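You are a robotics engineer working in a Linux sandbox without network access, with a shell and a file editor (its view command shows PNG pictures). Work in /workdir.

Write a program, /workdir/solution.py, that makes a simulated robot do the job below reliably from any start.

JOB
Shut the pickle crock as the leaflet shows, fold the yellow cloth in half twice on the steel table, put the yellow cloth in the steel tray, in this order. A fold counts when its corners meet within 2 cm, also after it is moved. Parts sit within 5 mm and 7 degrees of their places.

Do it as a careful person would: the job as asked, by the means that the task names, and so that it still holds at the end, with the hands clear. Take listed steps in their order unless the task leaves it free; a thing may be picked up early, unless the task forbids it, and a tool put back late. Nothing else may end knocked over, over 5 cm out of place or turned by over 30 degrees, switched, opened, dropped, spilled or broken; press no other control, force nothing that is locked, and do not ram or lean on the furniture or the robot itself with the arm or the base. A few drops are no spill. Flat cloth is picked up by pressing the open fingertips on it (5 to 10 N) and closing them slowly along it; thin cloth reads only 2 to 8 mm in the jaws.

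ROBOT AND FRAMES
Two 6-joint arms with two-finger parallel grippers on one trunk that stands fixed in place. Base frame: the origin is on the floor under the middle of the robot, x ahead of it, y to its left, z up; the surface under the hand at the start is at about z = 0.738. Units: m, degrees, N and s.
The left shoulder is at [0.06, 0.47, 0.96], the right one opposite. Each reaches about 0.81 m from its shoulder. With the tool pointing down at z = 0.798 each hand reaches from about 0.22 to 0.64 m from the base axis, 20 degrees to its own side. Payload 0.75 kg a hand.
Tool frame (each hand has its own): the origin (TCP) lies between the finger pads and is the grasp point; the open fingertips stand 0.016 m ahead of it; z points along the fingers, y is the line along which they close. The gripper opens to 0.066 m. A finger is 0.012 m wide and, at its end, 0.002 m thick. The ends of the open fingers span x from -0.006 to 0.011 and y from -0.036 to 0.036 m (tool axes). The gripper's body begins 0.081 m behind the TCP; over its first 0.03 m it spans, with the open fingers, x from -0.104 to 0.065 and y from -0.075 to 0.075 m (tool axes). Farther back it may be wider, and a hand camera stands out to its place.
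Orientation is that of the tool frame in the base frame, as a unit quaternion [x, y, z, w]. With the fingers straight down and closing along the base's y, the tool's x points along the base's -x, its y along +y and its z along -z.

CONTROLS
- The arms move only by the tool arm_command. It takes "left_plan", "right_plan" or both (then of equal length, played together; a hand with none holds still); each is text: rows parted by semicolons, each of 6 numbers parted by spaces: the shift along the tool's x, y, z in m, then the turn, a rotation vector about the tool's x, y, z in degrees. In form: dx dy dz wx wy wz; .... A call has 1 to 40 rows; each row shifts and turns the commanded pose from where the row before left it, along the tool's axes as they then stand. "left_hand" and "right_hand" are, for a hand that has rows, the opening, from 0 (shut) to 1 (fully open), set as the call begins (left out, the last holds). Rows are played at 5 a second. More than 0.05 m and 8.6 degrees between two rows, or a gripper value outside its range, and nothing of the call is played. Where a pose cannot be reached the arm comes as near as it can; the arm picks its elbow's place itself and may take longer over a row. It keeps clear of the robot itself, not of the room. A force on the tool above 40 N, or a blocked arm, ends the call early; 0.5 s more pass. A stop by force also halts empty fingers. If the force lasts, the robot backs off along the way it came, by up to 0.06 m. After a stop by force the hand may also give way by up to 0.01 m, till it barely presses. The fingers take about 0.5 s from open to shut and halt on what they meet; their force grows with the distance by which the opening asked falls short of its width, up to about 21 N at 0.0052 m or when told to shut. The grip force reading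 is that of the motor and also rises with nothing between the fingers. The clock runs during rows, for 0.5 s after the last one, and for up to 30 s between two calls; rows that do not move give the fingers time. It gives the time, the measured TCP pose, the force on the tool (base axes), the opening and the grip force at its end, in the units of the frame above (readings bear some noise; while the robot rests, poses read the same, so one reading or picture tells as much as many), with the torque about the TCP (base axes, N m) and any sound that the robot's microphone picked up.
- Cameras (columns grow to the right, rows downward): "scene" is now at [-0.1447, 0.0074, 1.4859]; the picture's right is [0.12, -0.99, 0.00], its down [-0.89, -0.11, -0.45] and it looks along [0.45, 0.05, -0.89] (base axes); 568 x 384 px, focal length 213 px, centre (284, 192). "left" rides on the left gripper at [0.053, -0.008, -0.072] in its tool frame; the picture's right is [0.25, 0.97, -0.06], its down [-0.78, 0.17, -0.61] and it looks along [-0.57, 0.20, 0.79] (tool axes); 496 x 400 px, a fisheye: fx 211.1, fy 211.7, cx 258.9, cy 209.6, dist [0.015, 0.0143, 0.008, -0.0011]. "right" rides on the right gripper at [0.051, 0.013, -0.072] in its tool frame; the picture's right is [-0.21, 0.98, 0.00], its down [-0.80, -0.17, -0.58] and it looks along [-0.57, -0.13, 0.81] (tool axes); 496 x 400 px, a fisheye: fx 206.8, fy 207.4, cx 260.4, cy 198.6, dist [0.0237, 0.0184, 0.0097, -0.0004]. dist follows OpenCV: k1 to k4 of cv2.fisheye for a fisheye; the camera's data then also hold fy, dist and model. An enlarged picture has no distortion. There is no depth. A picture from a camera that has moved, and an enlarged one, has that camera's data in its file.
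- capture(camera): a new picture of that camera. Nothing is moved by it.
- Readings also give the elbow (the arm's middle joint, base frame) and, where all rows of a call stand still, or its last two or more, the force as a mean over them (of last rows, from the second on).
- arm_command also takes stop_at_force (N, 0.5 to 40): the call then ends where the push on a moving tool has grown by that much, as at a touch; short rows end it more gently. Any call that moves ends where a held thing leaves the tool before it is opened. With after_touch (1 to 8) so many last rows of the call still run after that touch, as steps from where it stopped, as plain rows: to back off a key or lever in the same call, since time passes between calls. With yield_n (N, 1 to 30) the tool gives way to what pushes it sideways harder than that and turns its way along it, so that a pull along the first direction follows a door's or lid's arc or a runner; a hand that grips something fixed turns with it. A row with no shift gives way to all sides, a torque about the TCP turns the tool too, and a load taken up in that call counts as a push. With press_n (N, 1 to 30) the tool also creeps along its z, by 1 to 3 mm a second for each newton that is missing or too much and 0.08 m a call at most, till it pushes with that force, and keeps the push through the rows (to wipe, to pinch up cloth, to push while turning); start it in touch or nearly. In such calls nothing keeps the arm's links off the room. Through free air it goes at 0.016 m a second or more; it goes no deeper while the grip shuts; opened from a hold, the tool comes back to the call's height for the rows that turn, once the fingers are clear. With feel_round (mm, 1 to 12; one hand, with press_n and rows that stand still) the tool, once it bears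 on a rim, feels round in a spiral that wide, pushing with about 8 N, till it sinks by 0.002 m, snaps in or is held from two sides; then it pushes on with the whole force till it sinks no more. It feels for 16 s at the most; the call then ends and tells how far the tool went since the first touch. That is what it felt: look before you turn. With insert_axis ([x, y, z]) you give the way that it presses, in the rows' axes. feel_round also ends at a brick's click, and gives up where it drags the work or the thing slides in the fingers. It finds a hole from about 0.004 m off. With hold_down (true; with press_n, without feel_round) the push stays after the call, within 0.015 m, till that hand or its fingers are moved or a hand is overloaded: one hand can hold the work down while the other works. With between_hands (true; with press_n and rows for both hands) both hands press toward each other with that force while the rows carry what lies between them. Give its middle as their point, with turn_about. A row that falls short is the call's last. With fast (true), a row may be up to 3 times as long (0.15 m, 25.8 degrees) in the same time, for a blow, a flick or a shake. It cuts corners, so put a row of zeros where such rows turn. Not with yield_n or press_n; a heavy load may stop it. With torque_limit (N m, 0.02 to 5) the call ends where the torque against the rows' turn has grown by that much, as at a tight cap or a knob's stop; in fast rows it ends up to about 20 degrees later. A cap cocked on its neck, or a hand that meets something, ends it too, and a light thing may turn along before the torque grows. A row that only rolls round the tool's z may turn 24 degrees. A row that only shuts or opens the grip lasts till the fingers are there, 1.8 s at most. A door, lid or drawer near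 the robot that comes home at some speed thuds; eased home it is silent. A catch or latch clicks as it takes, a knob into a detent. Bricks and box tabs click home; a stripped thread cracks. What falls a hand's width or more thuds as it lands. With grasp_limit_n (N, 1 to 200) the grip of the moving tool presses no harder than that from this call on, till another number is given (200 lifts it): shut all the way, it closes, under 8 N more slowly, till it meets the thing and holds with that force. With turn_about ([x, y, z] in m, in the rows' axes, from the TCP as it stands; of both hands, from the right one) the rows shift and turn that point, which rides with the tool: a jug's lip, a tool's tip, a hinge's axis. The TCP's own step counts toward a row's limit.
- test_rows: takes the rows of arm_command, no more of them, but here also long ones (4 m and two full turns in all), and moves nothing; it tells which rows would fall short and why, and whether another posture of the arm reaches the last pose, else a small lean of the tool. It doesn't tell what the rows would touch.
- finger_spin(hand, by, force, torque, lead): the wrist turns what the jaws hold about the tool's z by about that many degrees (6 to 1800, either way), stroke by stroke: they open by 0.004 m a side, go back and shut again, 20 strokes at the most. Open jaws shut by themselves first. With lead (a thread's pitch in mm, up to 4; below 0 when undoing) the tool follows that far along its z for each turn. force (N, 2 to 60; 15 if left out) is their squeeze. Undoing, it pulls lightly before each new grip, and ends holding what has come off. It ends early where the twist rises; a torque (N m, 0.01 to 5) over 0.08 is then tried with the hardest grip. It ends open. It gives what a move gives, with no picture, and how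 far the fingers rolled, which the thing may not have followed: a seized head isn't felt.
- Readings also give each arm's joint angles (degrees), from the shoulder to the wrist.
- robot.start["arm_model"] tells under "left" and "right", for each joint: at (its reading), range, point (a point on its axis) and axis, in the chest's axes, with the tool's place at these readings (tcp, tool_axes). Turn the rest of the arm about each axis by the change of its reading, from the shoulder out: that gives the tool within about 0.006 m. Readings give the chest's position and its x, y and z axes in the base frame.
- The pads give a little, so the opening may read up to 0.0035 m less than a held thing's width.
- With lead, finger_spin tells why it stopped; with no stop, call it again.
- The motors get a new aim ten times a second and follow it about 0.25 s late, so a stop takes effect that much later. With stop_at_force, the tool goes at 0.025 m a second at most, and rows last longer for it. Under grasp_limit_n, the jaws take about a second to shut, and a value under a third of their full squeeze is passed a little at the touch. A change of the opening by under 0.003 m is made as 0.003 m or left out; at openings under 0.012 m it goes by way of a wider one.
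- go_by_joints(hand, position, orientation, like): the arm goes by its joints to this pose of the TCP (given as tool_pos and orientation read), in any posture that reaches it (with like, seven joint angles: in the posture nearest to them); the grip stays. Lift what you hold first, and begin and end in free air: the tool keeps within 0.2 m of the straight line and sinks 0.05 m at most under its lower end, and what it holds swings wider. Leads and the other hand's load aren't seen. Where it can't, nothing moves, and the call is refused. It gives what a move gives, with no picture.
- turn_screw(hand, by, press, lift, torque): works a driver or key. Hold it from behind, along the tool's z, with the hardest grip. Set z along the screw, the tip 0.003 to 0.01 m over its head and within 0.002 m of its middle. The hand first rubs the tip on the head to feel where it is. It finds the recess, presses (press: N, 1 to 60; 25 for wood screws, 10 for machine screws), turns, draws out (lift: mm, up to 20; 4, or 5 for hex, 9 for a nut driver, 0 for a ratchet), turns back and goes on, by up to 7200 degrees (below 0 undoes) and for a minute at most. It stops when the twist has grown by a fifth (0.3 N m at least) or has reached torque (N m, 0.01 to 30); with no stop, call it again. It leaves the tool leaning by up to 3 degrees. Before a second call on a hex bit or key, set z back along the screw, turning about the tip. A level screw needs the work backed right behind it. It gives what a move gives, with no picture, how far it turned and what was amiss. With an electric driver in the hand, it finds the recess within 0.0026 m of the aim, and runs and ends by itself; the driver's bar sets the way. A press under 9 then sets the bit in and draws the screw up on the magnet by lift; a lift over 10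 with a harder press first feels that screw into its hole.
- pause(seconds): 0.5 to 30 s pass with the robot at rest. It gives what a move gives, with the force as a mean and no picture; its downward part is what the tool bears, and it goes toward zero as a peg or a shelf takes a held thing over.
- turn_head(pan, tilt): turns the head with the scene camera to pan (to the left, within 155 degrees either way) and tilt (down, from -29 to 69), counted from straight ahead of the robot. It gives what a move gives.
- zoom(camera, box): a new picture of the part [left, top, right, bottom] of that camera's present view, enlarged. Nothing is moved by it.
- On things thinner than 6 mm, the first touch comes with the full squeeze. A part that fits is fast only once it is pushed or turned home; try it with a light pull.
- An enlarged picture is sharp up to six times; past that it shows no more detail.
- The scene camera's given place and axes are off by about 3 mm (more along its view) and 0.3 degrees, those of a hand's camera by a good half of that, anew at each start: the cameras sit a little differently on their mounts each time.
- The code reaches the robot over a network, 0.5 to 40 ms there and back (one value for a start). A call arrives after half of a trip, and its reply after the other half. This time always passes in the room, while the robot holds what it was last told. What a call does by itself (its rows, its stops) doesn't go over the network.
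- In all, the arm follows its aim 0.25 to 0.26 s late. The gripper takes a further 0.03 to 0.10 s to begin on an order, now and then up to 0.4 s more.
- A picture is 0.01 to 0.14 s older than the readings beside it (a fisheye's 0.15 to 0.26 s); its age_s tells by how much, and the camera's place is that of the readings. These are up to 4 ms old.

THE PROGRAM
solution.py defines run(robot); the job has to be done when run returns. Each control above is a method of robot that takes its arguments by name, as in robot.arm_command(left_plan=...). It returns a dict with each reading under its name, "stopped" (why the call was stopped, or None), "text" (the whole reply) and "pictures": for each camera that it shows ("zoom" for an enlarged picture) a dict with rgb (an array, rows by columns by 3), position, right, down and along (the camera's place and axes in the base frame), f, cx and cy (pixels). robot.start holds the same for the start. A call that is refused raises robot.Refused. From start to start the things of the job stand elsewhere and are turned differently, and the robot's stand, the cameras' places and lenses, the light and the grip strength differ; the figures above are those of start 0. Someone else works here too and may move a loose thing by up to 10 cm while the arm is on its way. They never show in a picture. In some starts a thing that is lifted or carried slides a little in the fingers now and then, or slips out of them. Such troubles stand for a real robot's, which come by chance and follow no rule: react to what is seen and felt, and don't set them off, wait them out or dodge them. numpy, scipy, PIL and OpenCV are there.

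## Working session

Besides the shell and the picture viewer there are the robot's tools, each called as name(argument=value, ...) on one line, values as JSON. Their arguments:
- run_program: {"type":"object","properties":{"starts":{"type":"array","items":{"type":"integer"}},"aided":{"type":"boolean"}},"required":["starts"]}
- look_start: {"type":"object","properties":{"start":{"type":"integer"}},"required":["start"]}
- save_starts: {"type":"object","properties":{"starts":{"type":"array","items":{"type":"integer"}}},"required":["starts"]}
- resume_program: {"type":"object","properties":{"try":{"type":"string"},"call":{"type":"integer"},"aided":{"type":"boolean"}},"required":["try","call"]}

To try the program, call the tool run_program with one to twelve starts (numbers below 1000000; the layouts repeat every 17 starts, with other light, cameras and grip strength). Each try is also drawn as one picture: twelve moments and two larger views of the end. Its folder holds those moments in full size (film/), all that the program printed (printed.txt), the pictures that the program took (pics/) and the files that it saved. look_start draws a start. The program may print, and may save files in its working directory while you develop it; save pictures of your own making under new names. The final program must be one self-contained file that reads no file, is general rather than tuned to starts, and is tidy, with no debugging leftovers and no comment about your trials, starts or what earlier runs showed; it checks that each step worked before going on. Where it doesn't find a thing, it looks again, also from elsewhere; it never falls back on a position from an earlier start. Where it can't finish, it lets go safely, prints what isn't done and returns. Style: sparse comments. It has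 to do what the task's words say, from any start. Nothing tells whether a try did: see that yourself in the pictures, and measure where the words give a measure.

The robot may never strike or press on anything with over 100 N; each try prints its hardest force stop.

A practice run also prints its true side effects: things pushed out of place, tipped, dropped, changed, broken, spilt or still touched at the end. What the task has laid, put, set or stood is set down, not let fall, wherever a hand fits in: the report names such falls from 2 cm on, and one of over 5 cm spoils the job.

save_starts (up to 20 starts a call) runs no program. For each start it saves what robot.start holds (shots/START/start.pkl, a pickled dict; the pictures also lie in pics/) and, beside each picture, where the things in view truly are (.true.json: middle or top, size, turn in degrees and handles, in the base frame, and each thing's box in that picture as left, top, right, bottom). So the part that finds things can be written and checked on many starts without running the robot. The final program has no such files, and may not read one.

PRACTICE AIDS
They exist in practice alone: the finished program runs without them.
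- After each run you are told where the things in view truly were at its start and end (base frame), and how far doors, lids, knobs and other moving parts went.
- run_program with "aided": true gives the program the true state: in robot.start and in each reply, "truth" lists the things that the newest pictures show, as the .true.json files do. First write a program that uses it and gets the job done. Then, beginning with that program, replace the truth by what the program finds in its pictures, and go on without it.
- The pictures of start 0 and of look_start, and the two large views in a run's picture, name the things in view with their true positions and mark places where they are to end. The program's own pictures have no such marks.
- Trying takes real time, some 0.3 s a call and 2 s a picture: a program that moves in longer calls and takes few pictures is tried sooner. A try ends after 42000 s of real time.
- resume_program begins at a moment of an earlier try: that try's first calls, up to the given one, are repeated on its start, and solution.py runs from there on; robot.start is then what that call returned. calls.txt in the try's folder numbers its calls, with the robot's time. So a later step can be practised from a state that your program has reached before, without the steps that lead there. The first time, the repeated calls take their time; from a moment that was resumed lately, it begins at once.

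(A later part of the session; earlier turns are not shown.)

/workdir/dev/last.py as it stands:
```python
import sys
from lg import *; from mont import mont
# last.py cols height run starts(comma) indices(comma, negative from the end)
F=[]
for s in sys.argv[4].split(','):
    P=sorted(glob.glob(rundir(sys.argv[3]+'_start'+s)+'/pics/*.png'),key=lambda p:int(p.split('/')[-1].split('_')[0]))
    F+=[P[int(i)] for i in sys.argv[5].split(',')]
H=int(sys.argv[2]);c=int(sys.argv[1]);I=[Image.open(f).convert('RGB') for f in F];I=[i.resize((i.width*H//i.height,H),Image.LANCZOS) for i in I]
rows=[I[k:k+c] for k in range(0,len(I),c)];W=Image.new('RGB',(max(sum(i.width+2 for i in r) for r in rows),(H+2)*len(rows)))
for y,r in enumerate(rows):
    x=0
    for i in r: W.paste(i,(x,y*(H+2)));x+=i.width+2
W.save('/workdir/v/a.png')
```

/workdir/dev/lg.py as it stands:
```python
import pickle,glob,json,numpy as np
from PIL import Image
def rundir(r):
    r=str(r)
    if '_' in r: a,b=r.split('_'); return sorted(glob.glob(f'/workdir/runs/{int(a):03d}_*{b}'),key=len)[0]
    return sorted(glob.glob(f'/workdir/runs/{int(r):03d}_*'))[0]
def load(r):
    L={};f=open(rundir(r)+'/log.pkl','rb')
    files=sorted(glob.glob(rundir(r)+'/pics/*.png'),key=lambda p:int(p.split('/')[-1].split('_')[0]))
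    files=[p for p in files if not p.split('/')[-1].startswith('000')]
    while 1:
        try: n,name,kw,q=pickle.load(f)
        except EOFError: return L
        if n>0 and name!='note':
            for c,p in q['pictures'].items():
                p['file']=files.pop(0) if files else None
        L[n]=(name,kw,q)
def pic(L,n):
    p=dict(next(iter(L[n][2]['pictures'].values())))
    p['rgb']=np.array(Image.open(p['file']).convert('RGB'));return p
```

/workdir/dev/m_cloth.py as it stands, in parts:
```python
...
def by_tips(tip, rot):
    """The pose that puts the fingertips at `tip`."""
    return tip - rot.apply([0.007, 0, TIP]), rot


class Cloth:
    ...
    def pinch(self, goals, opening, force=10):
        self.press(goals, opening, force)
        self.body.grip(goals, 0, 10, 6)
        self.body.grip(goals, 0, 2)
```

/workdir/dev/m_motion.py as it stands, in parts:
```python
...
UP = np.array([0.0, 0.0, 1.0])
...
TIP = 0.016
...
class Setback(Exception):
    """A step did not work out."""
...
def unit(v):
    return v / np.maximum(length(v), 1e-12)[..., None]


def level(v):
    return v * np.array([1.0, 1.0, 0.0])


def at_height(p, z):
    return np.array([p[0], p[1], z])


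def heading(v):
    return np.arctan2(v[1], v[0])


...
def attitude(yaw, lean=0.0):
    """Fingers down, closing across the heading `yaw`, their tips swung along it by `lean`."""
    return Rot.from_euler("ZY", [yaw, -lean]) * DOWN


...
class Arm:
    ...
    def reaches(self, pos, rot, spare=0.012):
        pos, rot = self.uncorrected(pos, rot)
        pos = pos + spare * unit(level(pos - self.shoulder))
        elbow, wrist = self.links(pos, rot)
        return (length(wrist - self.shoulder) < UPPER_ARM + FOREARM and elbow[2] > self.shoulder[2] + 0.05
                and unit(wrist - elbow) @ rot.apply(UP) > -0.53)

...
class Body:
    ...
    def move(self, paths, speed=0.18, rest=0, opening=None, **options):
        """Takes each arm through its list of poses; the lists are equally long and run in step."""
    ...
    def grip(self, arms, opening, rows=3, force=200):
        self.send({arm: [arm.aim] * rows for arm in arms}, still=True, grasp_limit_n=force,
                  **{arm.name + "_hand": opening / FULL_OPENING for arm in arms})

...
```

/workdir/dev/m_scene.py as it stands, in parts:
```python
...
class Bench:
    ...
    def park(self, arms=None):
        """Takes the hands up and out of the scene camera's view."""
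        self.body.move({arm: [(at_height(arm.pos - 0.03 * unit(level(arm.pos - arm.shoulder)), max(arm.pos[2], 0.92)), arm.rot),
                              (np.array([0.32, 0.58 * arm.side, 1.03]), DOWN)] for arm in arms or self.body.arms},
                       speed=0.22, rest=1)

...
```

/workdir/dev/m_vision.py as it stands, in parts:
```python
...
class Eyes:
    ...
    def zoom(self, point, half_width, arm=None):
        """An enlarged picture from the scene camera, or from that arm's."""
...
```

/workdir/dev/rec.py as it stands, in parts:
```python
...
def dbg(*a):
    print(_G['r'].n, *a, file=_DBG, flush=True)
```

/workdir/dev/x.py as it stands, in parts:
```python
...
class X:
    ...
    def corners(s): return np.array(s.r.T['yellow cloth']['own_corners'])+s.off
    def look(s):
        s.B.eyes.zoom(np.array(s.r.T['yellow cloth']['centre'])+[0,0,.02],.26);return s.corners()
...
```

run_program(starts=[0,17,10,13,5,8], aided=true)

```text
start 0: the program ran to its end; ended at 102 s after 64 calls; force stops 0; side effects: none; picture: runs/020_start0/film.png
truly, at the start (base frame, m): wooden disc middle [0.398, 0.345, 0.767], turned -89.0 degrees; stone ring middle [0.528, 0.217, 0.755], turned -78.0 degrees; stone ring middle [0.599, 0.233, 0.752], turned -84.0 degrees; crock lid middle [0.32, 0.242, 0.767], turned -89.0 degrees; yellow cloth middle [0.428, -0.04, 0.739], its own corners [[0.29, 0.163, 0.739], [0.27, -0.233, 0.743], [0.568, -0.244, 0.739], [0.584, 0.153, 0.739]], 100% lying open; steel table top [0.585, -0.041, 0.738], turned -89.0 degrees; cloth tray top [0.464, -0.397, 0.742], turned -103.0 degrees; crock work board middle [0.423, 0.291, 0.742], turned -89.0 degrees; pickle crock middle [0.525, 0.335, 0.796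], turned -89.0 degrees
truly, at the end (base frame, m): wooden disc middle [0.398, 0.345, 0.767], turned -89.0 degrees; stone ring middle [0.528, 0.217, 0.755], turned -78.0 degrees; stone ring middle [0.599, 0.233, 0.752], turned -84.0 degrees; crock lid middle [0.32, 0.242, 0.767], turned -89.0 degrees; yellow cloth middle [0.373, -0.125, 0.752], its own corners [[0.295, -0.208, 0.739], [0.303, -0.186, 0.739], [0.355, -0.164, 0.739], [0.222, -0.208, 0.738]], 36% lying open; steel table top [0.585, -0.041, 0.738], turned -89.0 degrees; cloth tray top [0.464, -0.397, 0.742], turned -103.0 degrees; steel tray middle [0.464, -0.397, 0.749], turned -103.0 degrees; pickle crock middle [0.525, 0.335, 0.796], turned -89.0 degrees; crock work board middle [0.423, 0.291, 0.742], turned -89.0 degrees

start 17: the program ran to its end; ended at 104 s after 65 calls; force stops 0; side effects: none; picture: runs/020_start17/film.png
truly, at the start (base frame, m): wooden disc middle [0.398, 0.345, 0.767], turned -89.0 degrees; stone ring middle [0.528, 0.217, 0.755], turned -78.0 degrees; stone ring middle [0.599, 0.233, 0.752], turned -84.0 degrees; crock lid middle [0.32, 0.242, 0.767], turned -89.0 degrees; yellow cloth middle [0.428, -0.04, 0.739], its own corners [[0.29, 0.163, 0.739], [0.27, -0.233, 0.743], [0.568, -0.244, 0.739], [0.584, 0.153, 0.739]], 100% lying open; steel table top [0.585, -0.041, 0.738], turned -89.0 degrees; cloth tray top [0.464, -0.397, 0.742], turned -103.0 degrees; crock work board middle [0.423, 0.291, 0.742], turned -89.0 degrees; pickle crock middle [0.525, 0.335, 0.796], turned -89.0 degrees; steel tray middle [0.464, -0.397, 0.749], turned -103.0 degrees
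truly, at the end (base frame, m): wooden disc middle [0.398, 0.345, 0.767], turned -89.0 degrees; stone ring middle [0.528, 0.217, 0.755], turned -78.0 degrees; stone ring middle [0.599, 0.233, 0.752], turned -84.0 degrees; crock lid middle [0.32, 0.242, 0.767], turned -89.0 degrees; yellow cloth middle [0.374, 0.0, 0.75], its own corners [[0.369, 0.179, 0.739], [0.259, -0.178, 0.744], [0.534, -0.094, 0.739], [0.309, 0.086, 0.759]], 55% lying open; steel table top [0.585, -0.041, 0.738], turned -89.0 degrees; cloth tray top [0.464, -0.397, 0.742], turned -103.0 degrees; steel tray middle [0.464, -0.397, 0.749], turned -103.0 degrees; pickle crock middle [0.525, 0.335, 0.796], turned -89.0 degrees; crock work board middle [0.423, 0.291, 0.742], turned -89.0 degrees

start 10: the program ran to its end; ended at 108 s after 65 calls; force stops 0; side effects: none; picture: runs/020_start10/film.png
truly, at the start (base frame, m): wooden disc middle [0.352, 0.491, 0.768], turned -148.0 degrees; stone ring middle [0.457, 0.341, 0.756], turned -83.0 degrees; stone ring middle [0.591, 0.335, 0.755], turned -127.0 degrees; crock lid middle [0.313, 0.35, 0.768], turned -83.0 degrees; yellow cloth middle [0.447, 0.067, 0.74], its own corners [[0.281, 0.248, 0.74], [0.319, -0.146, 0.744], [0.615, -0.114, 0.74], [0.574, 0.281, 0.741]], 100% lying open; steel table top [0.603, 0.094, 0.74], turned -83.0 degrees; cloth tray top [0.457, -0.294, 0.743], turned -89.0 degrees; pickle crock middle [0.508, 0.462, 0.797], turned -83.0 degrees; crock work board middle [0.411, 0.408, 0.743], turned -83.0 degrees; steel tray middle [0.457, -0.294, 0.75], turned -89.0 degrees
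truly, at the end (base frame, m): wooden disc middle [0.352, 0.491, 0.768], turned -148.0 degrees; stone ring middle [0.457, 0.341, 0.756], turned -83.0 degrees; stone ring middle [0.591, 0.335, 0.755], turned -127.0 degrees; crock lid middle [0.313, 0.35, 0.768], turned -83.0 degrees; yellow cloth middle [0.357, -0.018, 0.752], its own corners [[0.286, -0.114, 0.74], [0.301, -0.088, 0.74], [0.368, 0.003, 0.74], [0.21, 0.002, 0.725]], 31% lying open; steel table top [0.603, 0.094, 0.74], turned -83.0 degrees; cloth tray top [0.457, -0.294, 0.743], turned -89.0 degrees; pickle crock middle [0.508, 0.462, 0.797], turned -83.0 degrees; crock work board middle [0.411, 0.408, 0.743], turned -83.0 degrees; steel tray middle [0.457, -0.294, 0.75], turned -89.0 degrees

start 13: the program ran to its end; ended at 100 s after 63 calls; force stops 0; side effects: none; picture: runs/020_start13/film.png
truly, at the start (base frame, m): wooden disc middle [0.327, 0.364, 0.776], turned 174.0 degrees; stone ring middle [0.47, 0.175, 0.764], turned 171.0 degrees; stone ring middle [0.6, 0.15, 0.756], turned -88.0 degrees; crock lid middle [0.292, 0.224, 0.776], turned -88.0 degrees; yellow cloth middle [0.404, -0.069, 0.748], its own corners [[0.25, 0.122, 0.748], [0.263, -0.275, 0.752], [0.561, -0.261, 0.748], [0.544, 0.136, 0.748]], 100% lying open; steel table top [0.562, -0.053, 0.747], turned -88.0 degrees; cloth tray top [0.453, -0.405, 0.751], turned -96.0 degrees; crock work board middle [0.394, 0.275, 0.751], turned -88.0 degrees; pickle crock middle [0.495, 0.321, 0.805], turned -88.0 degrees
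truly, at the end (base frame, m): wooden disc middle [0.327, 0.364, 0.776], turned 174.0 degrees; stone ring middle [0.47, 0.175, 0.764], turned 171.0 degrees; stone ring middle [0.6, 0.15, 0.756], turned -88.0 degrees; crock lid middle [0.292, 0.224, 0.776], turned -88.0 degrees; yellow cloth middle [0.394, -0.163, 0.752], its own corners [[0.309, -0.251, 0.748], [0.309, -0.236, 0.748], [0.304, -0.226, 0.75], [0.294, -0.226, 0.753]], 27% lying open; steel table top [0.562, -0.053, 0.747], turned -88.0 degrees; cloth tray top [0.453, -0.405, 0.751], turned -96.0 degrees; steel tray middle [0.453, -0.405, 0.758], turned -96.0 degrees; pickle crock middle [0.495, 0.321, 0.805], turned -88.0 degrees; crock work board middle [0.394, 0.275, 0.751], turned -88.0 degrees

start 5: the program ran to its end; ended at 107 s after 68 calls; force stops 0; side effects: none; picture: runs/020_start5/film.png
truly, at the start (base frame, m): wooden disc middle [0.353, 0.369, 0.775], turned -75.0 degrees; stone ring middle [0.469, 0.216, 0.763], turned -86.0 degrees; stone ring middle [0.568, 0.213, 0.763], turned -21.0 degrees; crock lid middle [0.326, 0.231, 0.775], turned -86.0 degrees; yellow cloth middle [0.465, -0.062, 0.747], its own corners [[0.312, 0.13, 0.747], [0.324, -0.267, 0.751], [0.622, -0.254, 0.747], [0.606, 0.143, 0.748]], 100% lying open; steel table top [0.605, -0.038, 0.746], turned -86.0 degrees; cloth tray top [0.458, -0.4, 0.75], turned -92.0 degrees; crock work board middle [0.426, 0.285, 0.75], turned -86.0 degrees; pickle crock middle [0.526, 0.334, 0.804], turned -86.0 degrees; pickle crock leaflet middle [0.733, -0.114, 0.879], turned -83.0 degrees
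truly, at the end (base frame, m): wooden disc middle [0.353, 0.369, 0.775], turned -75.0 degrees; stone ring middle [0.469, 0.216, 0.763], turned -86.0 degrees; stone ring middle [0.568, 0.213, 0.763], turned -21.0 degrees; crock lid middle [0.326, 0.231, 0.775], turned -86.0 degrees; yellow cloth middle [0.39, -0.142, 0.756], its own corners [[0.277, -0.202, 0.747], [0.316, -0.161, 0.747], [0.275, -0.116, 0.747], [0.281, -0.138, 0.747]], 30% lying open; steel table top [0.605, -0.038, 0.746], turned -86.0 degrees; cloth tray top [0.458, -0.4, 0.75], turned -92.0 degrees; steel tray middle [0.458, -0.4, 0.757], turned -92.0 degrees; pickle crock middle [0.526, 0.334, 0.804], turned -86.0 degrees; crock work board middle [0.426, 0.285, 0.75], turned -86.0 degrees

start 8: the program ran to its end; ended at 106 s after 66 calls; force stops 0; side effects: none; picture: runs/020_start8/film.png
truly, at the start (base frame, m): wooden disc middle [0.459, 0.389, 0.765], turned -90.0 degrees; stone ring middle [0.471, 0.257, 0.752], turned 86.0 degrees; stone ring middle [0.642, 0.259, 0.752], turned 176.0 degrees; crock lid middle [0.379, 0.287, 0.764], turned -90.0 degrees; yellow cloth middle [0.495, -0.011, 0.737], its own corners [[0.352, 0.189, 0.737], [0.342, -0.207, 0.74], [0.64, -0.211, 0.737], [0.647, 0.186, 0.737]], 100% lying open; steel table top [0.638, -0.001, 0.736], turned -90.0 degrees; cloth tray top [0.502, -0.33, 0.74], turned -88.0 degrees; steel tray middle [0.502, -0.33, 0.747], turned -88.0 degrees; crock work board middle [0.483, 0.334, 0.74], turned -90.0 degrees; pickle crock middle [0.586, 0.376, 0.793], turned -90.0 degrees
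truly, at the end (base frame, m): wooden disc middle [0.459, 0.389, 0.765], turned -90.0 degrees; stone ring middle [0.471, 0.257, 0.752], turned 86.0 degrees; stone ring middle [0.642, 0.259, 0.752], turned 176.0 degrees; crock lid middle [0.379, 0.287, 0.764], turned -90.0 degrees; yellow cloth middle [0.438, -0.099, 0.74], its own corners [[0.359, -0.191, 0.737], [0.347, -0.164, 0.737], [0.342, -0.165, 0.739], [0.336, -0.162, 0.742]], 27% lying open; steel table top [0.638, -0.001, 0.736], turned -90.0 degrees; cloth tray top [0.502, -0.33, 0.74], turned -88.0 degrees; crock work board middle [0.483, 0.334, 0.74], turned -90.0 degrees; steel tray middle [0.502, -0.33, 0.747], turned -88.0 degrees; pickle crock middle [0.586, 0.376, 0.793], turned -90.0 degrees
```

```bash
cd /workdir/dev; ./dd 20 0 17 10 13 5 8; python last.py 6 190 20 0,17,10,13,5,8 -6,-5,-4,-3,-2,-1
```

```text
== 0
35 pinch1 2.4 3.8 asym [-7.  -2.8]
39 held [11  5 -1] [ 8  2 -6] 0.49
43 FOLD1 [11  5 -1] [ 8  2 -6] 0.51
55 pinch2 8.6 [ 182.1 -180.2 -186.7  191.9]
60 held [ 7 21  0] [57 42  0] [-68  -4   0] 0.35
64 FOLD2 [ 8 22  0] [60 44  0] [-73   0  -1] 0.36
== 17
35 pinch1 1.9 0.0 asym [ 3.7 -1. ]
39 held [-16 -88  32] [269 107  -6] 0.54
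43 FOLD1 [-24 -84  18] [269 107  -5] 0.56
56 pinch2 0.0 [ 151.3 -149.4 -159.2   83.9]
61 held [-110 -357    5] [ 165 -273    0] [-60 -93  20] 0.55
65 FOLD2 [-110 -357    5] [ 165 -273    0] [-60 -93  20] 0.55
== 10
36 pinch1 2.3 4.2 asym [-6.2 -7.1]
40 held [ 6  4 -1] [16 -1 -7] 0.49
44 FOLD1 [ 6  4 -1] [15 -1 -7] 0.51
56 pinch2 2.1 [ 180.8 -178.7 -187.   189.8]
61 held [14 25  0] [ 80 116   0] [-74 118 -13] 0.3
65 FOLD2 [15 26  0] [ 82 117   0] [-76 116 -15] 0.31
== 13
33 pinch1 2.6 1.8 asym [-3.1 -7.9]
37 held [ 5  3 -1] [ 9 -1 -5] 0.49
41 FOLD1 [ 5  3 -1] [ 9  0 -6] 0.5
54 pinch2 4.1000000000000005 [ 167.1 -180.  -180.3  174.9]
59 held [-1 15  0] [-6 25  2] [-16  25   5] 0.26
63 FOLD2 [ 0 15  0] [-5 25  2] [-15  25   5] 0.27
== 5
38 pinch1 2.3 7.2 asym [ 0.8 -5.3]
42 held [76 -2  0] [60  7 -4] 0.49
46 FOLD1 [78  5  1] [60  7 -4] 0.5
59 pinch2 4.2 [ 189.6 -190.4 -176.6  185.4]
64 held [38 41  0] [-4 86  0] [ 5 63  0] 0.29
68 FOLD2 [39 41  0] [-2 86  0] [ 4 64  0] 0.3
== 8
36 pinch1 4.1000000000000005 4.6 asym [-6.8 -3.1]
40 held [ 6  4 -1] [ 5 -1 -6] 0.5
44 FOLD1 [ 7  4 -1] [ 4 -1 -6] 0.51
57 pinch2 3.6 [ 157.1 -180.6 -181.5  174.4]
62 held [-12  27   0] [-17  26   2] [-23  29   5] 0.25
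66 FOLD2 [-12  27   0] [-17  26   2] [-23  29   5] 0.27
```

View /workdir/v/a.png

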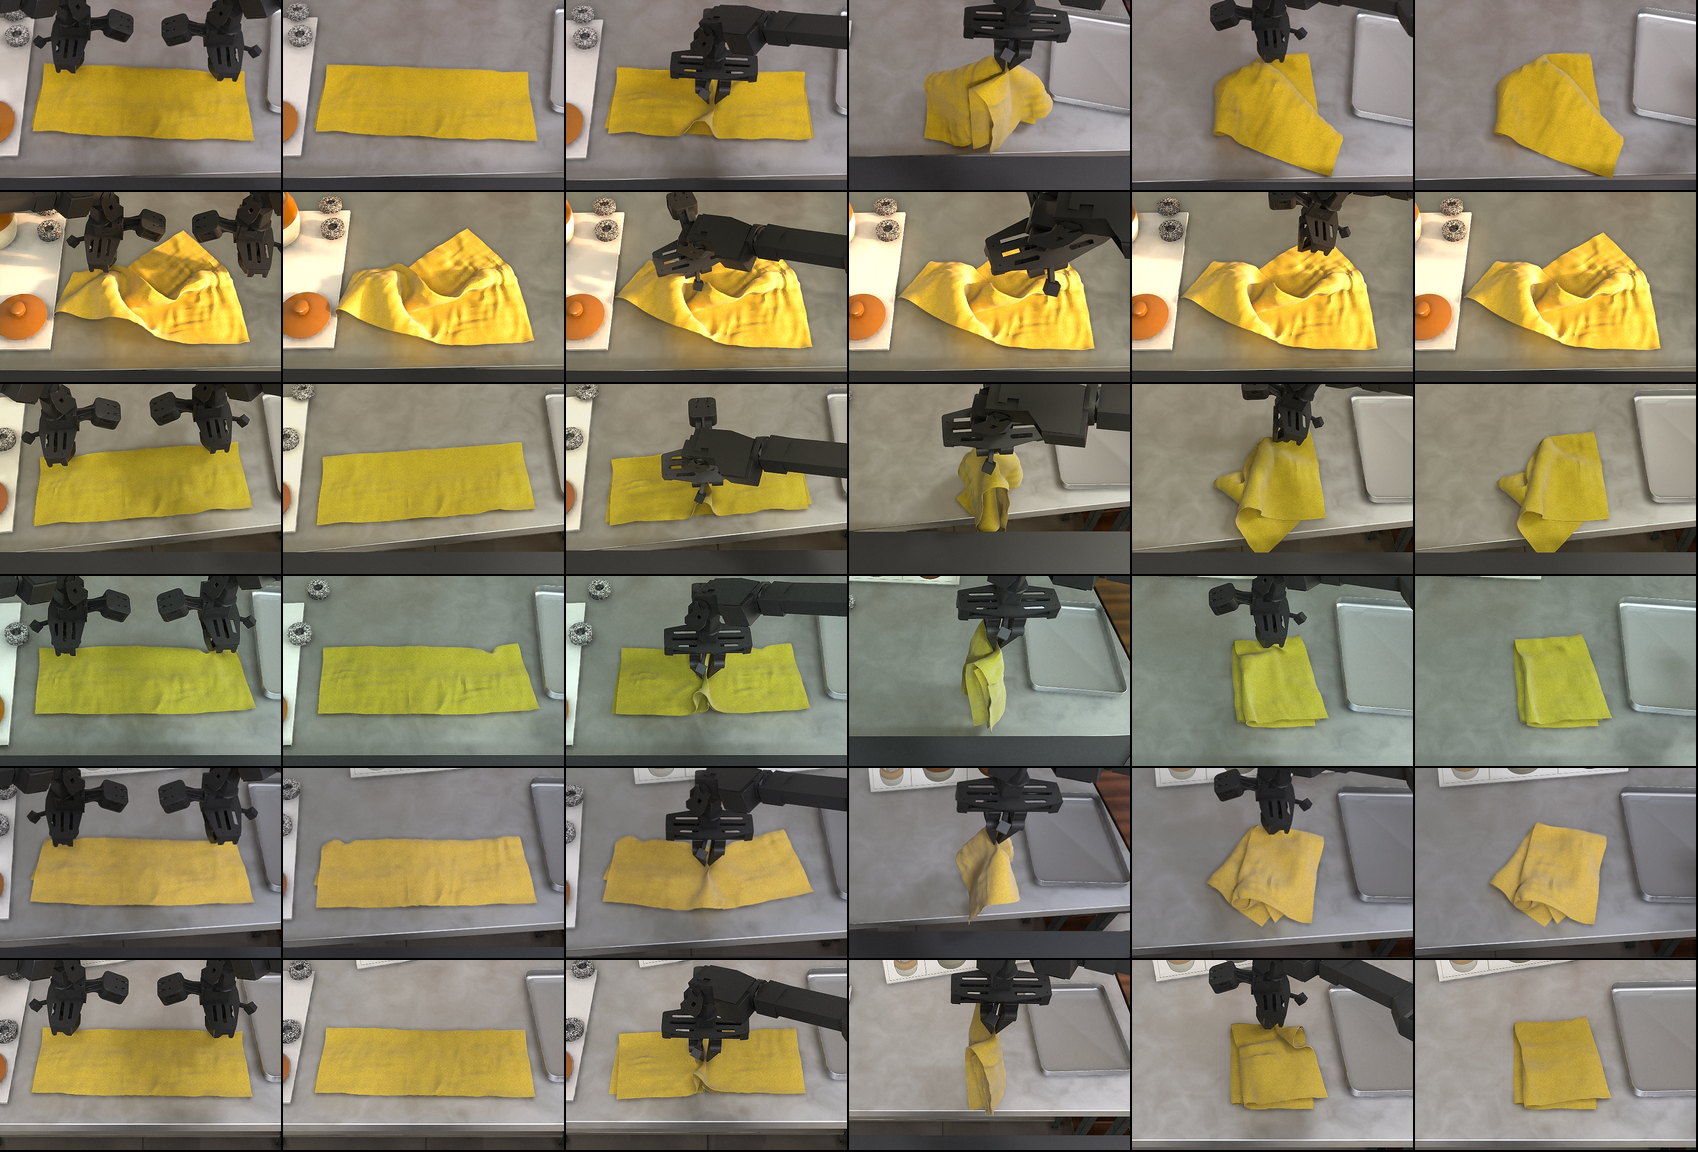

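```bash
cd /workdir/dev; cat > f2.py <<'E'
def leaning(a,tips,yaw,least=0):
    for lean in range(least,34,3):
        R=attitude(yaw,np.radians(lean))
        if all(a.reaches(*by_tips(t,R),.02) for t in tips): break
    return R
def miss(x,tag,pairs):
    C=x.corners();dbg(tag,*[((C[i]-C[j])[:2]*1000).round().astype(int) for i,j in pairs],x.r.T['yellow cloth']['lies_open'])
def tips(a): return a.pos+a.rot.apply([.007,0,TIP])
def fold1(x,op=.042,inset=.05,F=11,bias=.004):
    b=x.b;l,r=b.arms
    b.move({a:[(np.array([.42,.28*a.side,.92]),attitude(-a.side*1.5))] for a in b.arms})
    C=x.look();u=unit(level(C[3]+C[2]-C[0]-C[1]));v=np.cross(UP,u);y0=heading(u)
    S={l:at_height((C[0]+C[3])/2-inset*v+bias*u,x.z),r:at_height((C[1]+C[2])/2+inset*v+bias*u,x.z)}
    R={a:leaning(a,[S[a],S[a]+.05*UP],y0-a.side*np.pi/2) for a in S}
    x.c.pinch({a:by_tips(S[a],R[a]) for a in S},op,F)
    C=x.look();T={a:tips(a) for a in S}
    dbg('pinch1',np.array([l.width,r.width])*1000,'asym',np.array([(C[0]+C[3]-2*T[l])@u,(C[1]+C[2]-2*T[r])@u])*1000)
    assert min(l.width,r.width)>.001
    edge=x.B.board[0]-.165-.037;L=.149-op/2
    back=max(edge,.26)-(S[l][0]+S[r][0])/2
    b.move({a:[by_tips(S[a]+d*u+h*UP,R[a]) for d,h in((0,L),(0,L+.035),(back,L+.035))] for a in S},speed=.1,rest=3)
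    b.move({a:[by_tips(S[a]+(back+d)*u+h*UP,R[a]) for d,h in((.01,L+.01),(.07,L-.03),(L+.05,.025),(L+.08,.01))] for a in S},speed=.08,rest=2)
    b.grip(S,.03)
    b.move({a:[(a.pos+.06*UP,R[a])] for a in S},speed=.08)
    x.B.park();x.look();miss(x,'FOLD1',[(3,0),(2,1)])
def pinch2(x,op=.06,F=16,at=.072,bias=0):
    b=x.b;a=b.right
    for k in range(3):
        C=x.corners();v=unit(level(C[0]+C[3]-C[1]-C[2]));u=np.cross(v,UP);y0=heading(u)
        S=at_height(C.mean(0)+at*u+bias*v,x.z+.002);R=leaning(a,[S,S+.05*UP],y0)
        if not k: b.move({a:[by_tips(S+[0,-.1,.15],R)]})
        x.c.pinch({a:by_tips(S,R)},op,F+3*k)
        C=x.look();dbg('pinch2',F+3*k,round(a.width*1000,1),(C-tips(a))@v*1000)
        if (C[0]-C[1])@v<.397-op*.6: return S,R,y0
        b.grip([a],op,4);b.move({a:[by_tips(S+.05*UP,R)]});x.look()
    raise Setback('no pinch')
E
cat > t16.py <<'E'
def main(x):
    b=x.b;a=b.right
    op,F,at={0:(.06,16,.072),17:(.06,12,.082),10:(.045,16,.072),13:(.06,16,.062),5:(.045,20,.082),8:(.06,20,.076)}[x.sid]
    fold1(x);S,R,y0=pinch2(x,op,F,at);L=.198-op/2
    edge=x.B.board[0]-.165-.037
    P=np.array([max(edge,.26),S[1]-.08,x.z])
    b.move({a:[by_tips(S+.1*UP,R),by_tips((S+P)/2+(L+.04)*UP,R),by_tips(P+(L+.04)*UP,R)]},speed=.1,rest=3)
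    for k,(tw,sp) in enumerate([(0,.08),(0,.08),(15,.08),(-15,.08),(0,.2),(0,.04),(30,.08),(-30,.08),(0,.08)]):
        R2=Rot.from_euler('z',np.pi/2-y0+np.radians(tw))*R
        b.move({a:[by_tips(P+[0,0,L+.04],R2)]},speed=.1,rest=5)
        if k==0:
            b.move({b.left:[(P+[.02,.33,.15],attitude(-1.5,.45))]},rest=2);x.B.eyes.zoom(P+.1*UP,.14,b.left);x.B.park([b.left])
        b.move({a:[by_tips(P+[d,0,h],R2) for d,h in((.01,L+.01),(.07,L-.03),(L+.05,.03),(L+.08,.014))]},speed=sp,rest=2)
        x.look();miss(x,f'tw {tw} sp {sp}',[(1,0),(2,0),(3,0)])
        b.move({a:[by_tips(P+[d,0,h],R2) for d,h in((L+.05,.07),(.08,L+.04))]},speed=.15)
E
sed -i 's/self.body.grip(goals, 0, 10, 6)/self.body.grip(goals, 0, 10, 7.5)/' m_cloth.py
./mk f2.py t16.py
```

```text
(no output)
```

run_program(starts=[0,17,10,13,5,8], aided=true)

```text
start 0: the program ran to its end; ended at 196 s after 95 calls; force stops 0; side effects: drying cloth is still touched; picture: runs/021_start0/film.png
truly, at the start (base frame, m): wooden disc middle [0.398, 0.345, 0.767], turned -89.0 degrees; stone ring middle [0.528, 0.217, 0.755], turned -78.0 degrees; stone ring middle [0.599, 0.233, 0.752], turned -84.0 degrees; crock lid middle [0.32, 0.242, 0.767], turned -89.0 degrees; yellow cloth middle [0.428, -0.04, 0.739], its own corners [[0.29, 0.163, 0.739], [0.27, -0.233, 0.743], [0.568, -0.244, 0.739], [0.584, 0.153, 0.739]], 100% lying open; steel table top [0.585, -0.041, 0.738], turned -89.0 degrees; cloth tray top [0.464, -0.397, 0.742], turned -103.0 degrees; crock work board middle [0.423, 0.291, 0.742], turned -89.0 degrees; pickle crock middle [0.525, 0.335, 0.796], turned -89.0 degrees
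truly, at the end (base frame, m): wooden disc middle [0.398, 0.345, 0.767], turned -89.0 degrees; stone ring middle [0.528, 0.217, 0.755], turned -78.0 degrees; stone ring middle [0.599, 0.233, 0.752], turned -84.0 degrees; crock lid middle [0.32, 0.242, 0.767], turned -89.0 degrees; yellow cloth middle [0.343, -0.107, 0.824], its own corners [[0.346, -0.226, 0.765], [0.36, -0.141, 0.766], [0.423, -0.121, 0.739], [0.231, -0.004, 0.739]], 25% lying open; steel table top [0.585, -0.041, 0.738], turned -89.0 degrees; cloth tray top [0.464, -0.397, 0.742], turned -103.0 degrees; steel tray middle [0.464, -0.397, 0.749], turned -103.0 degrees; pickle crock middle [0.525, 0.335, 0.796], turned -89.0 degrees; crock work board middle [0.423, 0.291, 0.742], turned -89.0 degrees

start 17: the program ran to its end; ended at 192 s after 94 calls; force stops 0; side effects: drying cloth is still touched; picture: runs/021_start17/film.png
truly, at the start (base frame, m): wooden disc middle [0.398, 0.345, 0.767], turned -89.0 degrees; stone ring middle [0.528, 0.217, 0.755], turned -78.0 degrees; stone ring middle [0.599, 0.233, 0.752], turned -84.0 degrees; crock lid middle [0.32, 0.242, 0.767], turned -89.0 degrees; yellow cloth middle [0.428, -0.04, 0.739], its own corners [[0.29, 0.163, 0.739], [0.27, -0.233, 0.743], [0.568, -0.244, 0.739], [0.584, 0.153, 0.739]], 100% lying open; steel table top [0.585, -0.041, 0.738], turned -89.0 degrees; cloth tray top [0.464, -0.397, 0.742], turned -103.0 degrees; crock work board middle [0.423, 0.291, 0.742], turned -89.0 degrees; pickle crock middle [0.525, 0.335, 0.796], turned -89.0 degrees; steel tray middle [0.464, -0.397, 0.749], turned -103.0 degrees
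truly, at the end (base frame, m): wooden disc middle [0.398, 0.345, 0.767], turned -89.0 degrees; stone ring middle [0.528, 0.217, 0.755], turned -78.0 degrees; stone ring middle [0.599, 0.233, 0.752], turned -84.0 degrees; crock lid middle [0.32, 0.242, 0.767], turned -89.0 degrees; yellow cloth middle [0.325, -0.11, 0.828], its own corners [[0.305, -0.176, 0.749], [0.352, -0.159, 0.76], [0.399, -0.097, 0.739], [0.222, -0.05, 0.74]], 20% lying open; steel table top [0.585, -0.041, 0.738], turned -89.0 degrees; cloth tray top [0.464, -0.397, 0.742], turned -103.0 degrees; steel tray middle [0.464, -0.397, 0.749], turned -103.0 degrees; pickle crock middle [0.525, 0.335, 0.796], turned -89.0 degrees; crock work board middle [0.423, 0.291, 0.742], turned -89.0 degrees

start 10: the program ran to its end; ended at 180 s after 89 calls; force stops 0; side effects: drying cloth is still touched; picture: runs/021_start10/film.png
truly, at the start (base frame, m): wooden disc middle [0.352, 0.491, 0.768], turned -148.0 degrees; stone ring middle [0.457, 0.341, 0.756], turned -83.0 degrees; stone ring middle [0.591, 0.335, 0.755], turned -127.0 degrees; crock lid middle [0.313, 0.35, 0.768], turned -83.0 degrees; yellow cloth middle [0.447, 0.067, 0.74], its own corners [[0.281, 0.248, 0.74], [0.319, -0.146, 0.744], [0.615, -0.114, 0.74], [0.574, 0.281, 0.741]], 100% lying open; steel table top [0.603, 0.094, 0.74], turned -83.0 degrees; cloth tray top [0.457, -0.294, 0.743], turned -89.0 degrees; pickle crock middle [0.508, 0.462, 0.797], turned -83.0 degrees; crock work board middle [0.411, 0.408, 0.743], turned -83.0 degrees; steel tray middle [0.457, -0.294, 0.75], turned -89.0 degrees
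truly, at the end (base frame, m): wooden disc middle [0.352, 0.491, 0.768], turned -148.0 degrees; stone ring middle [0.457, 0.341, 0.756], turned -83.0 degrees; stone ring middle [0.591, 0.335, 0.755], turned -127.0 degrees; crock lid middle [0.313, 0.35, 0.768], turned -83.0 degrees; yellow cloth middle [0.398, -0.014, 0.747], its own corners [[0.311, -0.117, 0.74], [0.334, -0.048, 0.74], [0.308, -0.067, 0.74], [0.297, -0.094, 0.74]], 29% lying open; steel table top [0.603, 0.094, 0.74], turned -83.0 degrees; cloth tray top [0.457, -0.294, 0.743], turned -89.0 degrees; steel tray middle [0.457, -0.294, 0.75], turned -89.0 degrees; pickle crock middle [0.508, 0.462, 0.797], turned -83.0 degrees; crock work board middle [0.411, 0.408, 0.743], turned -83.0 degrees; pickle crock leaflet middle [0.798, 0.184, 0.872], turned -85.0 degrees

start 13: the program ran to its end; ended at 199 s after 97 calls; force stops 0; side effects: drying cloth is still touched; picture: runs/021_start13/film.png
truly, at the start (base frame, m): wooden disc middle [0.327, 0.364, 0.776], turned 174.0 degrees; stone ring middle [0.47, 0.175, 0.764], turned 171.0 degrees; stone ring middle [0.6, 0.15, 0.756], turned -88.0 degrees; crock lid middle [0.292, 0.224, 0.776], turned -88.0 degrees; yellow cloth middle [0.404, -0.069, 0.748], its own corners [[0.25, 0.122, 0.748], [0.263, -0.275, 0.752], [0.561, -0.261, 0.748], [0.544, 0.136, 0.748]], 100% lying open; steel table top [0.562, -0.053, 0.747], turned -88.0 degrees; cloth tray top [0.453, -0.405, 0.751], turned -96.0 degrees; crock work board middle [0.394, 0.275, 0.751], turned -88.0 degrees; pickle crock middle [0.495, 0.321, 0.805], turned -88.0 degrees
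truly, at the end (base frame, m): wooden disc middle [0.327, 0.364, 0.776], turned 174.0 degrees; stone ring middle [0.47, 0.175, 0.764], turned 171.0 degrees; stone ring middle [0.6, 0.15, 0.756], turned -88.0 degrees; crock lid middle [0.292, 0.224, 0.776], turned -88.0 degrees; yellow cloth middle [0.334, -0.137, 0.862], its own corners [[0.339, -0.238, 0.79], [0.338, -0.161, 0.774], [0.323, -0.169, 0.75], [0.311, -0.152, 0.748]], 7% lying open; steel table top [0.562, -0.053, 0.747], turned -88.0 degrees; cloth tray top [0.453, -0.405, 0.751], turned -96.0 degrees; steel tray middle [0.453, -0.405, 0.758], turned -96.0 degrees; pickle crock middle [0.495, 0.321, 0.805], turned -88.0 degrees; crock work board middle [0.394, 0.275, 0.751], turned -88.0 degrees

start 5: the program ran to its end; ended at 197 s after 96 calls; force stops 0; side effects: drying cloth is still touched; picture: runs/021_start5/film.png
truly, at the start (base frame, m): wooden disc middle [0.353, 0.369, 0.775], turned -75.0 degrees; stone ring middle [0.469, 0.216, 0.763], turned -86.0 degrees; stone ring middle [0.568, 0.213, 0.763], turned -21.0 degrees; crock lid middle [0.326, 0.231, 0.775], turned -86.0 degrees; yellow cloth middle [0.465, -0.062, 0.747], its own corners [[0.312, 0.13, 0.747], [0.324, -0.267, 0.751], [0.622, -0.254, 0.747], [0.606, 0.143, 0.748]], 100% lying open; steel table top [0.605, -0.038, 0.746], turned -86.0 degrees; cloth tray top [0.458, -0.4, 0.75], turned -92.0 degrees; crock work board middle [0.426, 0.285, 0.75], turned -86.0 degrees; pickle crock middle [0.526, 0.334, 0.804], turned -86.0 degrees; pickle crock leaflet middle [0.733, -0.114, 0.879], turned -83.0 degrees
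truly, at the end (base frame, m): wooden disc middle [0.353, 0.369, 0.775], turned -75.0 degrees; stone ring middle [0.469, 0.216, 0.763], turned -86.0 degrees; stone ring middle [0.568, 0.213, 0.763], turned -21.0 degrees; crock lid middle [0.326, 0.231, 0.775], turned -86.0 degrees; yellow cloth middle [0.336, -0.13, 0.866], its own corners [[0.326, -0.197, 0.766], [0.341, -0.151, 0.787], [0.325, -0.153, 0.765], [0.304, -0.141, 0.753]], 9% lying open; steel table top [0.605, -0.038, 0.746], turned -86.0 degrees; cloth tray top [0.458, -0.4, 0.75], turned -92.0 degrees; steel tray middle [0.458, -0.4, 0.757], turned -92.0 degrees; pickle crock middle [0.526, 0.334, 0.804], turned -86.0 degrees; pickle crock leaflet middle [0.733, -0.114, 0.879], turned -83.0 degrees; crock work board middle [0.426, 0.285, 0.75], turned -86.0 degrees

start 8: the program ran to its end; ended at 197 s after 97 calls; force stops 0; side effects: drying cloth is still touched; picture: runs/021_start8/film.png
truly, at the start (base frame, m): wooden disc middle [0.459, 0.389, 0.765], turned -90.0 degrees; stone ring middle [0.471, 0.257, 0.752], turned 86.0 degrees; stone ring middle [0.642, 0.259, 0.752], turned 176.0 degrees; crock lid middle [0.379, 0.287, 0.764], turned -90.0 degrees; yellow cloth middle [0.495, -0.011, 0.737], its own corners [[0.352, 0.189, 0.737], [0.342, -0.207, 0.74], [0.64, -0.211, 0.737], [0.647, 0.186, 0.737]], 100% lying open; steel table top [0.638, -0.001, 0.736], turned -90.0 degrees; cloth tray top [0.502, -0.33, 0.74], turned -88.0 degrees; steel tray middle [0.502, -0.33, 0.747], turned -88.0 degrees; crock work board middle [0.483, 0.334, 0.74], turned -90.0 degrees; pickle crock middle [0.586, 0.376, 0.793], turned -90.0 degrees
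truly, at the end (base frame, m): wooden disc middle [0.459, 0.389, 0.765], turned -90.0 degrees; stone ring middle [0.471, 0.257, 0.752], turned 86.0 degrees; stone ring middle [0.642, 0.259, 0.752], turned 176.0 degrees; crock lid middle [0.379, 0.287, 0.764], turned -90.0 degrees; yellow cloth middle [0.356, -0.084, 0.853], its own corners [[0.348, -0.164, 0.756], [0.374, -0.116, 0.78], [0.359, -0.12, 0.745], [0.355, -0.145, 0.75]], 6% lying open; steel table top [0.638, -0.001, 0.736], turned -90.0 degrees; cloth tray top [0.502, -0.33, 0.74], turned -88.0 degrees; steel tray middle [0.502, -0.33, 0.747], turned -88.0 degrees; crock work board middle [0.483, 0.334, 0.74], turned -90.0 degrees; pickle crock middle [0.586, 0.376, 0.793], turned -90.0 degrees
```

```bash
cd /workdir/dev; ./dd 21 0 17 10 13 5 8 | tr -s ' '
```

```text
== 0
37 pinch1 [2.4 2.4] asym [-7.2 -8.3]
43 FOLD1 [6 4] [5 1] 0.51
54 pinch2 16 11.3 [ 172.2 -169.8 -169.6 182.8]
61 tw 0 sp 0.08 [ 8 56] [34 36] [-24 275] 0.37
65 tw 0 sp 0.08 [-27 71] [ 36 118] [-108 270] 0.4
69 tw 15 sp 0.08 [-26 81] [ 39 141] [-126 255] 0.43
73 tw -15 sp 0.08 [-27 86] [ 49 127] [-90 276] 0.41
77 tw 0 sp 0.2 [-19 39] [25 87] [-102 214] 0.41
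82 tw 0 sp 0.04 [-32 88] [ 35 140] [-119 261] 0.42
86 tw 30 sp 0.08 [-30 38] [ 25 108] [-145 175] 0.43
90 tw -30 sp 0.08 [39 32] [110 53] [-37 203] 0.35
94 tw 0 sp 0.08 [-19 112] [ 34 161] [-129 262] 0.44
== 17
35 pinch1 [2.1 6.1] asym [-2.1 -3.7]
41 FOLD1 [8 5] [6 1] 0.51
53 pinch2 12 9.7 [ 177.2 -174.8 -172.6 183.5]
60 tw 0 sp 0.08 [ 24 -13] [46 68] [-58 61] 0.3
64 tw 0 sp 0.08 [ 31 -23] [ 9 92] [-65 69] 0.32
68 tw 15 sp 0.08 [27 -9] [ -2 126] [-74 73] 0.34
72 tw -15 sp 0.08 [ 35 -33] [96 78] [-52 92] 0.32
76 tw 0 sp 0.2 [ 26 -19] [92 66] [-59 96] 0.31
81 tw 0 sp 0.04 [ 25 -11] [86 73] [-59 103] 0.31
85 tw 30 sp 0.08 [22 10] [ 67 111] [-82 93] 0.32
89 tw -30 sp 0.08 [19 -9] [81 61] [-43 126] 0.3
93 tw 0 sp 0.08 [20 0] [91 66] [-65 110] 0.31
== 10
37 pinch1 [2.1 2.1] asym [ -9.9 -13. ]
43 FOLD1 [5 3] [9 1] 0.51
58 pinch2 16 3.2 [ 180.9 -177.7 -177.5 183.4]
65 tw 0 sp 0.08 [17 3] [12 8] [3 3] 0.26
69 tw 0 sp 0.08 [18 0] [12 3] [2 6] 0.26
73 tw 15 sp 0.08 [24 41] [ 2 27] [-5 15] 0.27
77 tw -15 sp 0.08 [41 5] [13 -4] [7 1] 0.25
81 tw 0 sp 0.2 [40 8] [ 9 -2] [ 2 15] 0.25
86 tw 0 sp 0.04 [41 12] [12 0] [ 1 15] 0.25
89 STOP ['right hand out of reach, approached as far as the arm can: row 22 (row 22: joint 2 at its end (1 is at the shoulder); short by 0.012 m and 0.0 degrees)']
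89 ^^^^^^^^^^^^^^^^^^^^^^^^^^^^^^^^^^^^^^^^^^^^^^^^^^^^^^^^
 File "solution.py", line 184, in move
 self.send({arm: poses[first:first + 40] for arm, poses in rows.items()}, **options)
 ~~~~~~~~~^^^^^^^^^^^^^^^^^^^^^^^^^^^^^^^^^^^^^^^^^^^^^^^^^^^^^^^^^^^^^^^^^^^^^^^^^^
 File "solution.py", line 165, in send
 raise Setback(reply["stopped"] or "a pose is out of reach")
<run_path>.Setback: a pose is out of reach

== 13
39 pinch1 [8.5 2.2] asym [-10.8 -10.7]
45 FOLD1 [5 2] [5 1] 0.5
56 pinch2 16 4.9 [ 163.7 -174.6 -175.7 176.4]
63 tw 0 sp 0.08 [ 6 60] [-25 49] [-31 45] 0.27
67 tw 0 sp 0.08 [ 6 59] [-23 48] [-35 52] 0.27
71 tw 15 sp 0.08 [-5 59] [-30 48] [-43 54] 0.26
75 tw -15 sp 0.08 [14 59] [-20 55] [-27 65] 0.26
79 tw 0 sp 0.2 [ 8 60] [-28 49] [-36 61] 0.26
84 tw 0 sp 0.04 [ 5 62] [-28 48] [-36 62] 0.26
88 tw 30 sp 0.08 [-8 63] [-40 46] [-51 58] 0.26
92 tw -30 sp 0.08 [28 53] [-10 55] [-13 71] 0.25
96 tw 0 sp 0.08 [ 9 61] [-28 49] [-40 67] 0.26
== 5
38 pinch1 [3.4 3. ] asym [-3.7 -3.4]
44 FOLD1 [6 4] [2 1] 0.51
55 pinch2 20 2.7 [ 176.6 -172. -180. 180.5]
62 tw 0 sp 0.08 [22 6] [ 7 16] [-3 12] 0.26
66 tw 0 sp 0.08 [19 14] [ 3 33] [-7 21] 0.27
70 tw 15 sp 0.08 [ 6 38] [-8 62] [-18 33] 0.29
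74 tw -15 sp 0.08 [26 -3] [15 27] [ 1 17] 0.26
78 tw 0 sp 0.2 [37 30] [ 7 44] [-12 45] 0.28
83 tw 0 sp 0.04 [37 29] [ 7 44] [-12 50] 0.27
87 tw 30 sp 0.08 [25 72] [ 2 83] [-40 56] 0.28
91 tw -30 sp 0.08 [51 1] [21 20] [ 9 39] 0.26
95 tw 0 sp 0.08 [35 42] [ 4 41] [-16 55] 0.27
== 8
36 pinch1 [2.1 6.7] asym [-13.4 -4.8]
42 FOLD1 [ 8 -1] [23 -4] 0.51
56 pinch2 20 4.3 [ 179.2 -166.8 -173.9 178.1]
63 tw 0 sp 0.08 [26 19] [ 1 49] [-5 22] 0.26
67 tw 0 sp 0.08 [26 21] [-4 49] [-4 17] 0.26
71 tw 15 sp 0.08 [41 44] [-10 43] [-8 21] 0.27
75 tw -15 sp 0.08 [50 24] [ 2 40] [-1 17] 0.26
79 tw 0 sp 0.2 [48 36] [-5 44] [-5 21] 0.26
84 tw 0 sp 0.04 [48 40] [ 3 43] [-4 18] 0.27
88 tw 30 sp 0.08 [ 30 101] [-11 41] [-9 19] 0.26
92 tw -30 sp 0.08 [59 26] [ 8 40] [ 3 17] 0.25
96 tw 0 sp 0.08 [50 53] [ 3 48] [-5 19] 0.27
```

```bash
cd /workdir/dev; python - <<'E'
from lg import *
import subprocess
for s in (0,17,10,13,5,8):
    L=load(f'21_start{s}')
    W=[(n,round(q['right_gripper_width']*1000,1)) for n,(nm,kw,q) in L.items() if nm=='arm_command' and 50<n<66]
    print(s,W,[n for n,(nm,kw,q) in L.items() if nm=='zoom' and kw['camera']=='left'])
E
python last.py 6 250 21 0,17,10,13,5,8 20,21,22
```

```text
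0 [(51, 59.4), (52, 14.9), (53, 11.3), (55, 10.5), (56, 10.5), (57, 10.5), (59, 10.5), (60, 10.5), (62, 10.5), (63, 10.5), (64, 10.5)] [58]
17 [(51, 15.3), (52, 9.7), (54, 9.0), (55, 9.0), (56, 9.0), (58, 9.0), (59, 9.0), (61, 9.0), (62, 9.0), (63, 9.0), (65, 9.0)] [57]
10 [(51, 44.9), (52, 44.7), (53, 44.9), (54, 45.1), (55, 45.1), (56, 5.9), (57, 3.2), (59, 3.2), (60, 3.0), (61, 3.0), (63, 3.0), (64, 3.1)] [62]
13 [(51, 60.2), (52, 59.9), (53, 60.0), (54, 21.5), (55, 4.9), (57, 2.8), (58, 2.8), (59, 2.8), (61, 2.8), (62, 2.8), (64, 2.8), (65, 2.8)] [60]
5 [(51, 45.2), (52, 45.2), (53, 11.4), (54, 2.7), (56, 2.3), (57, 2.3), (58, 2.3), (60, 2.3), (61, 2.3), (63, 2.3), (64, 2.3), (65, 2.3)] [59]
8 [(51, 59.6), (52, 59.6), (53, 59.8), (54, 18.9), (55, 4.3), (57, 3.8), (58, 3.6), (59, 3.6), (61, 3.6), (62, 3.9), (64, 3.6), (65, 3.6)] [60]
```

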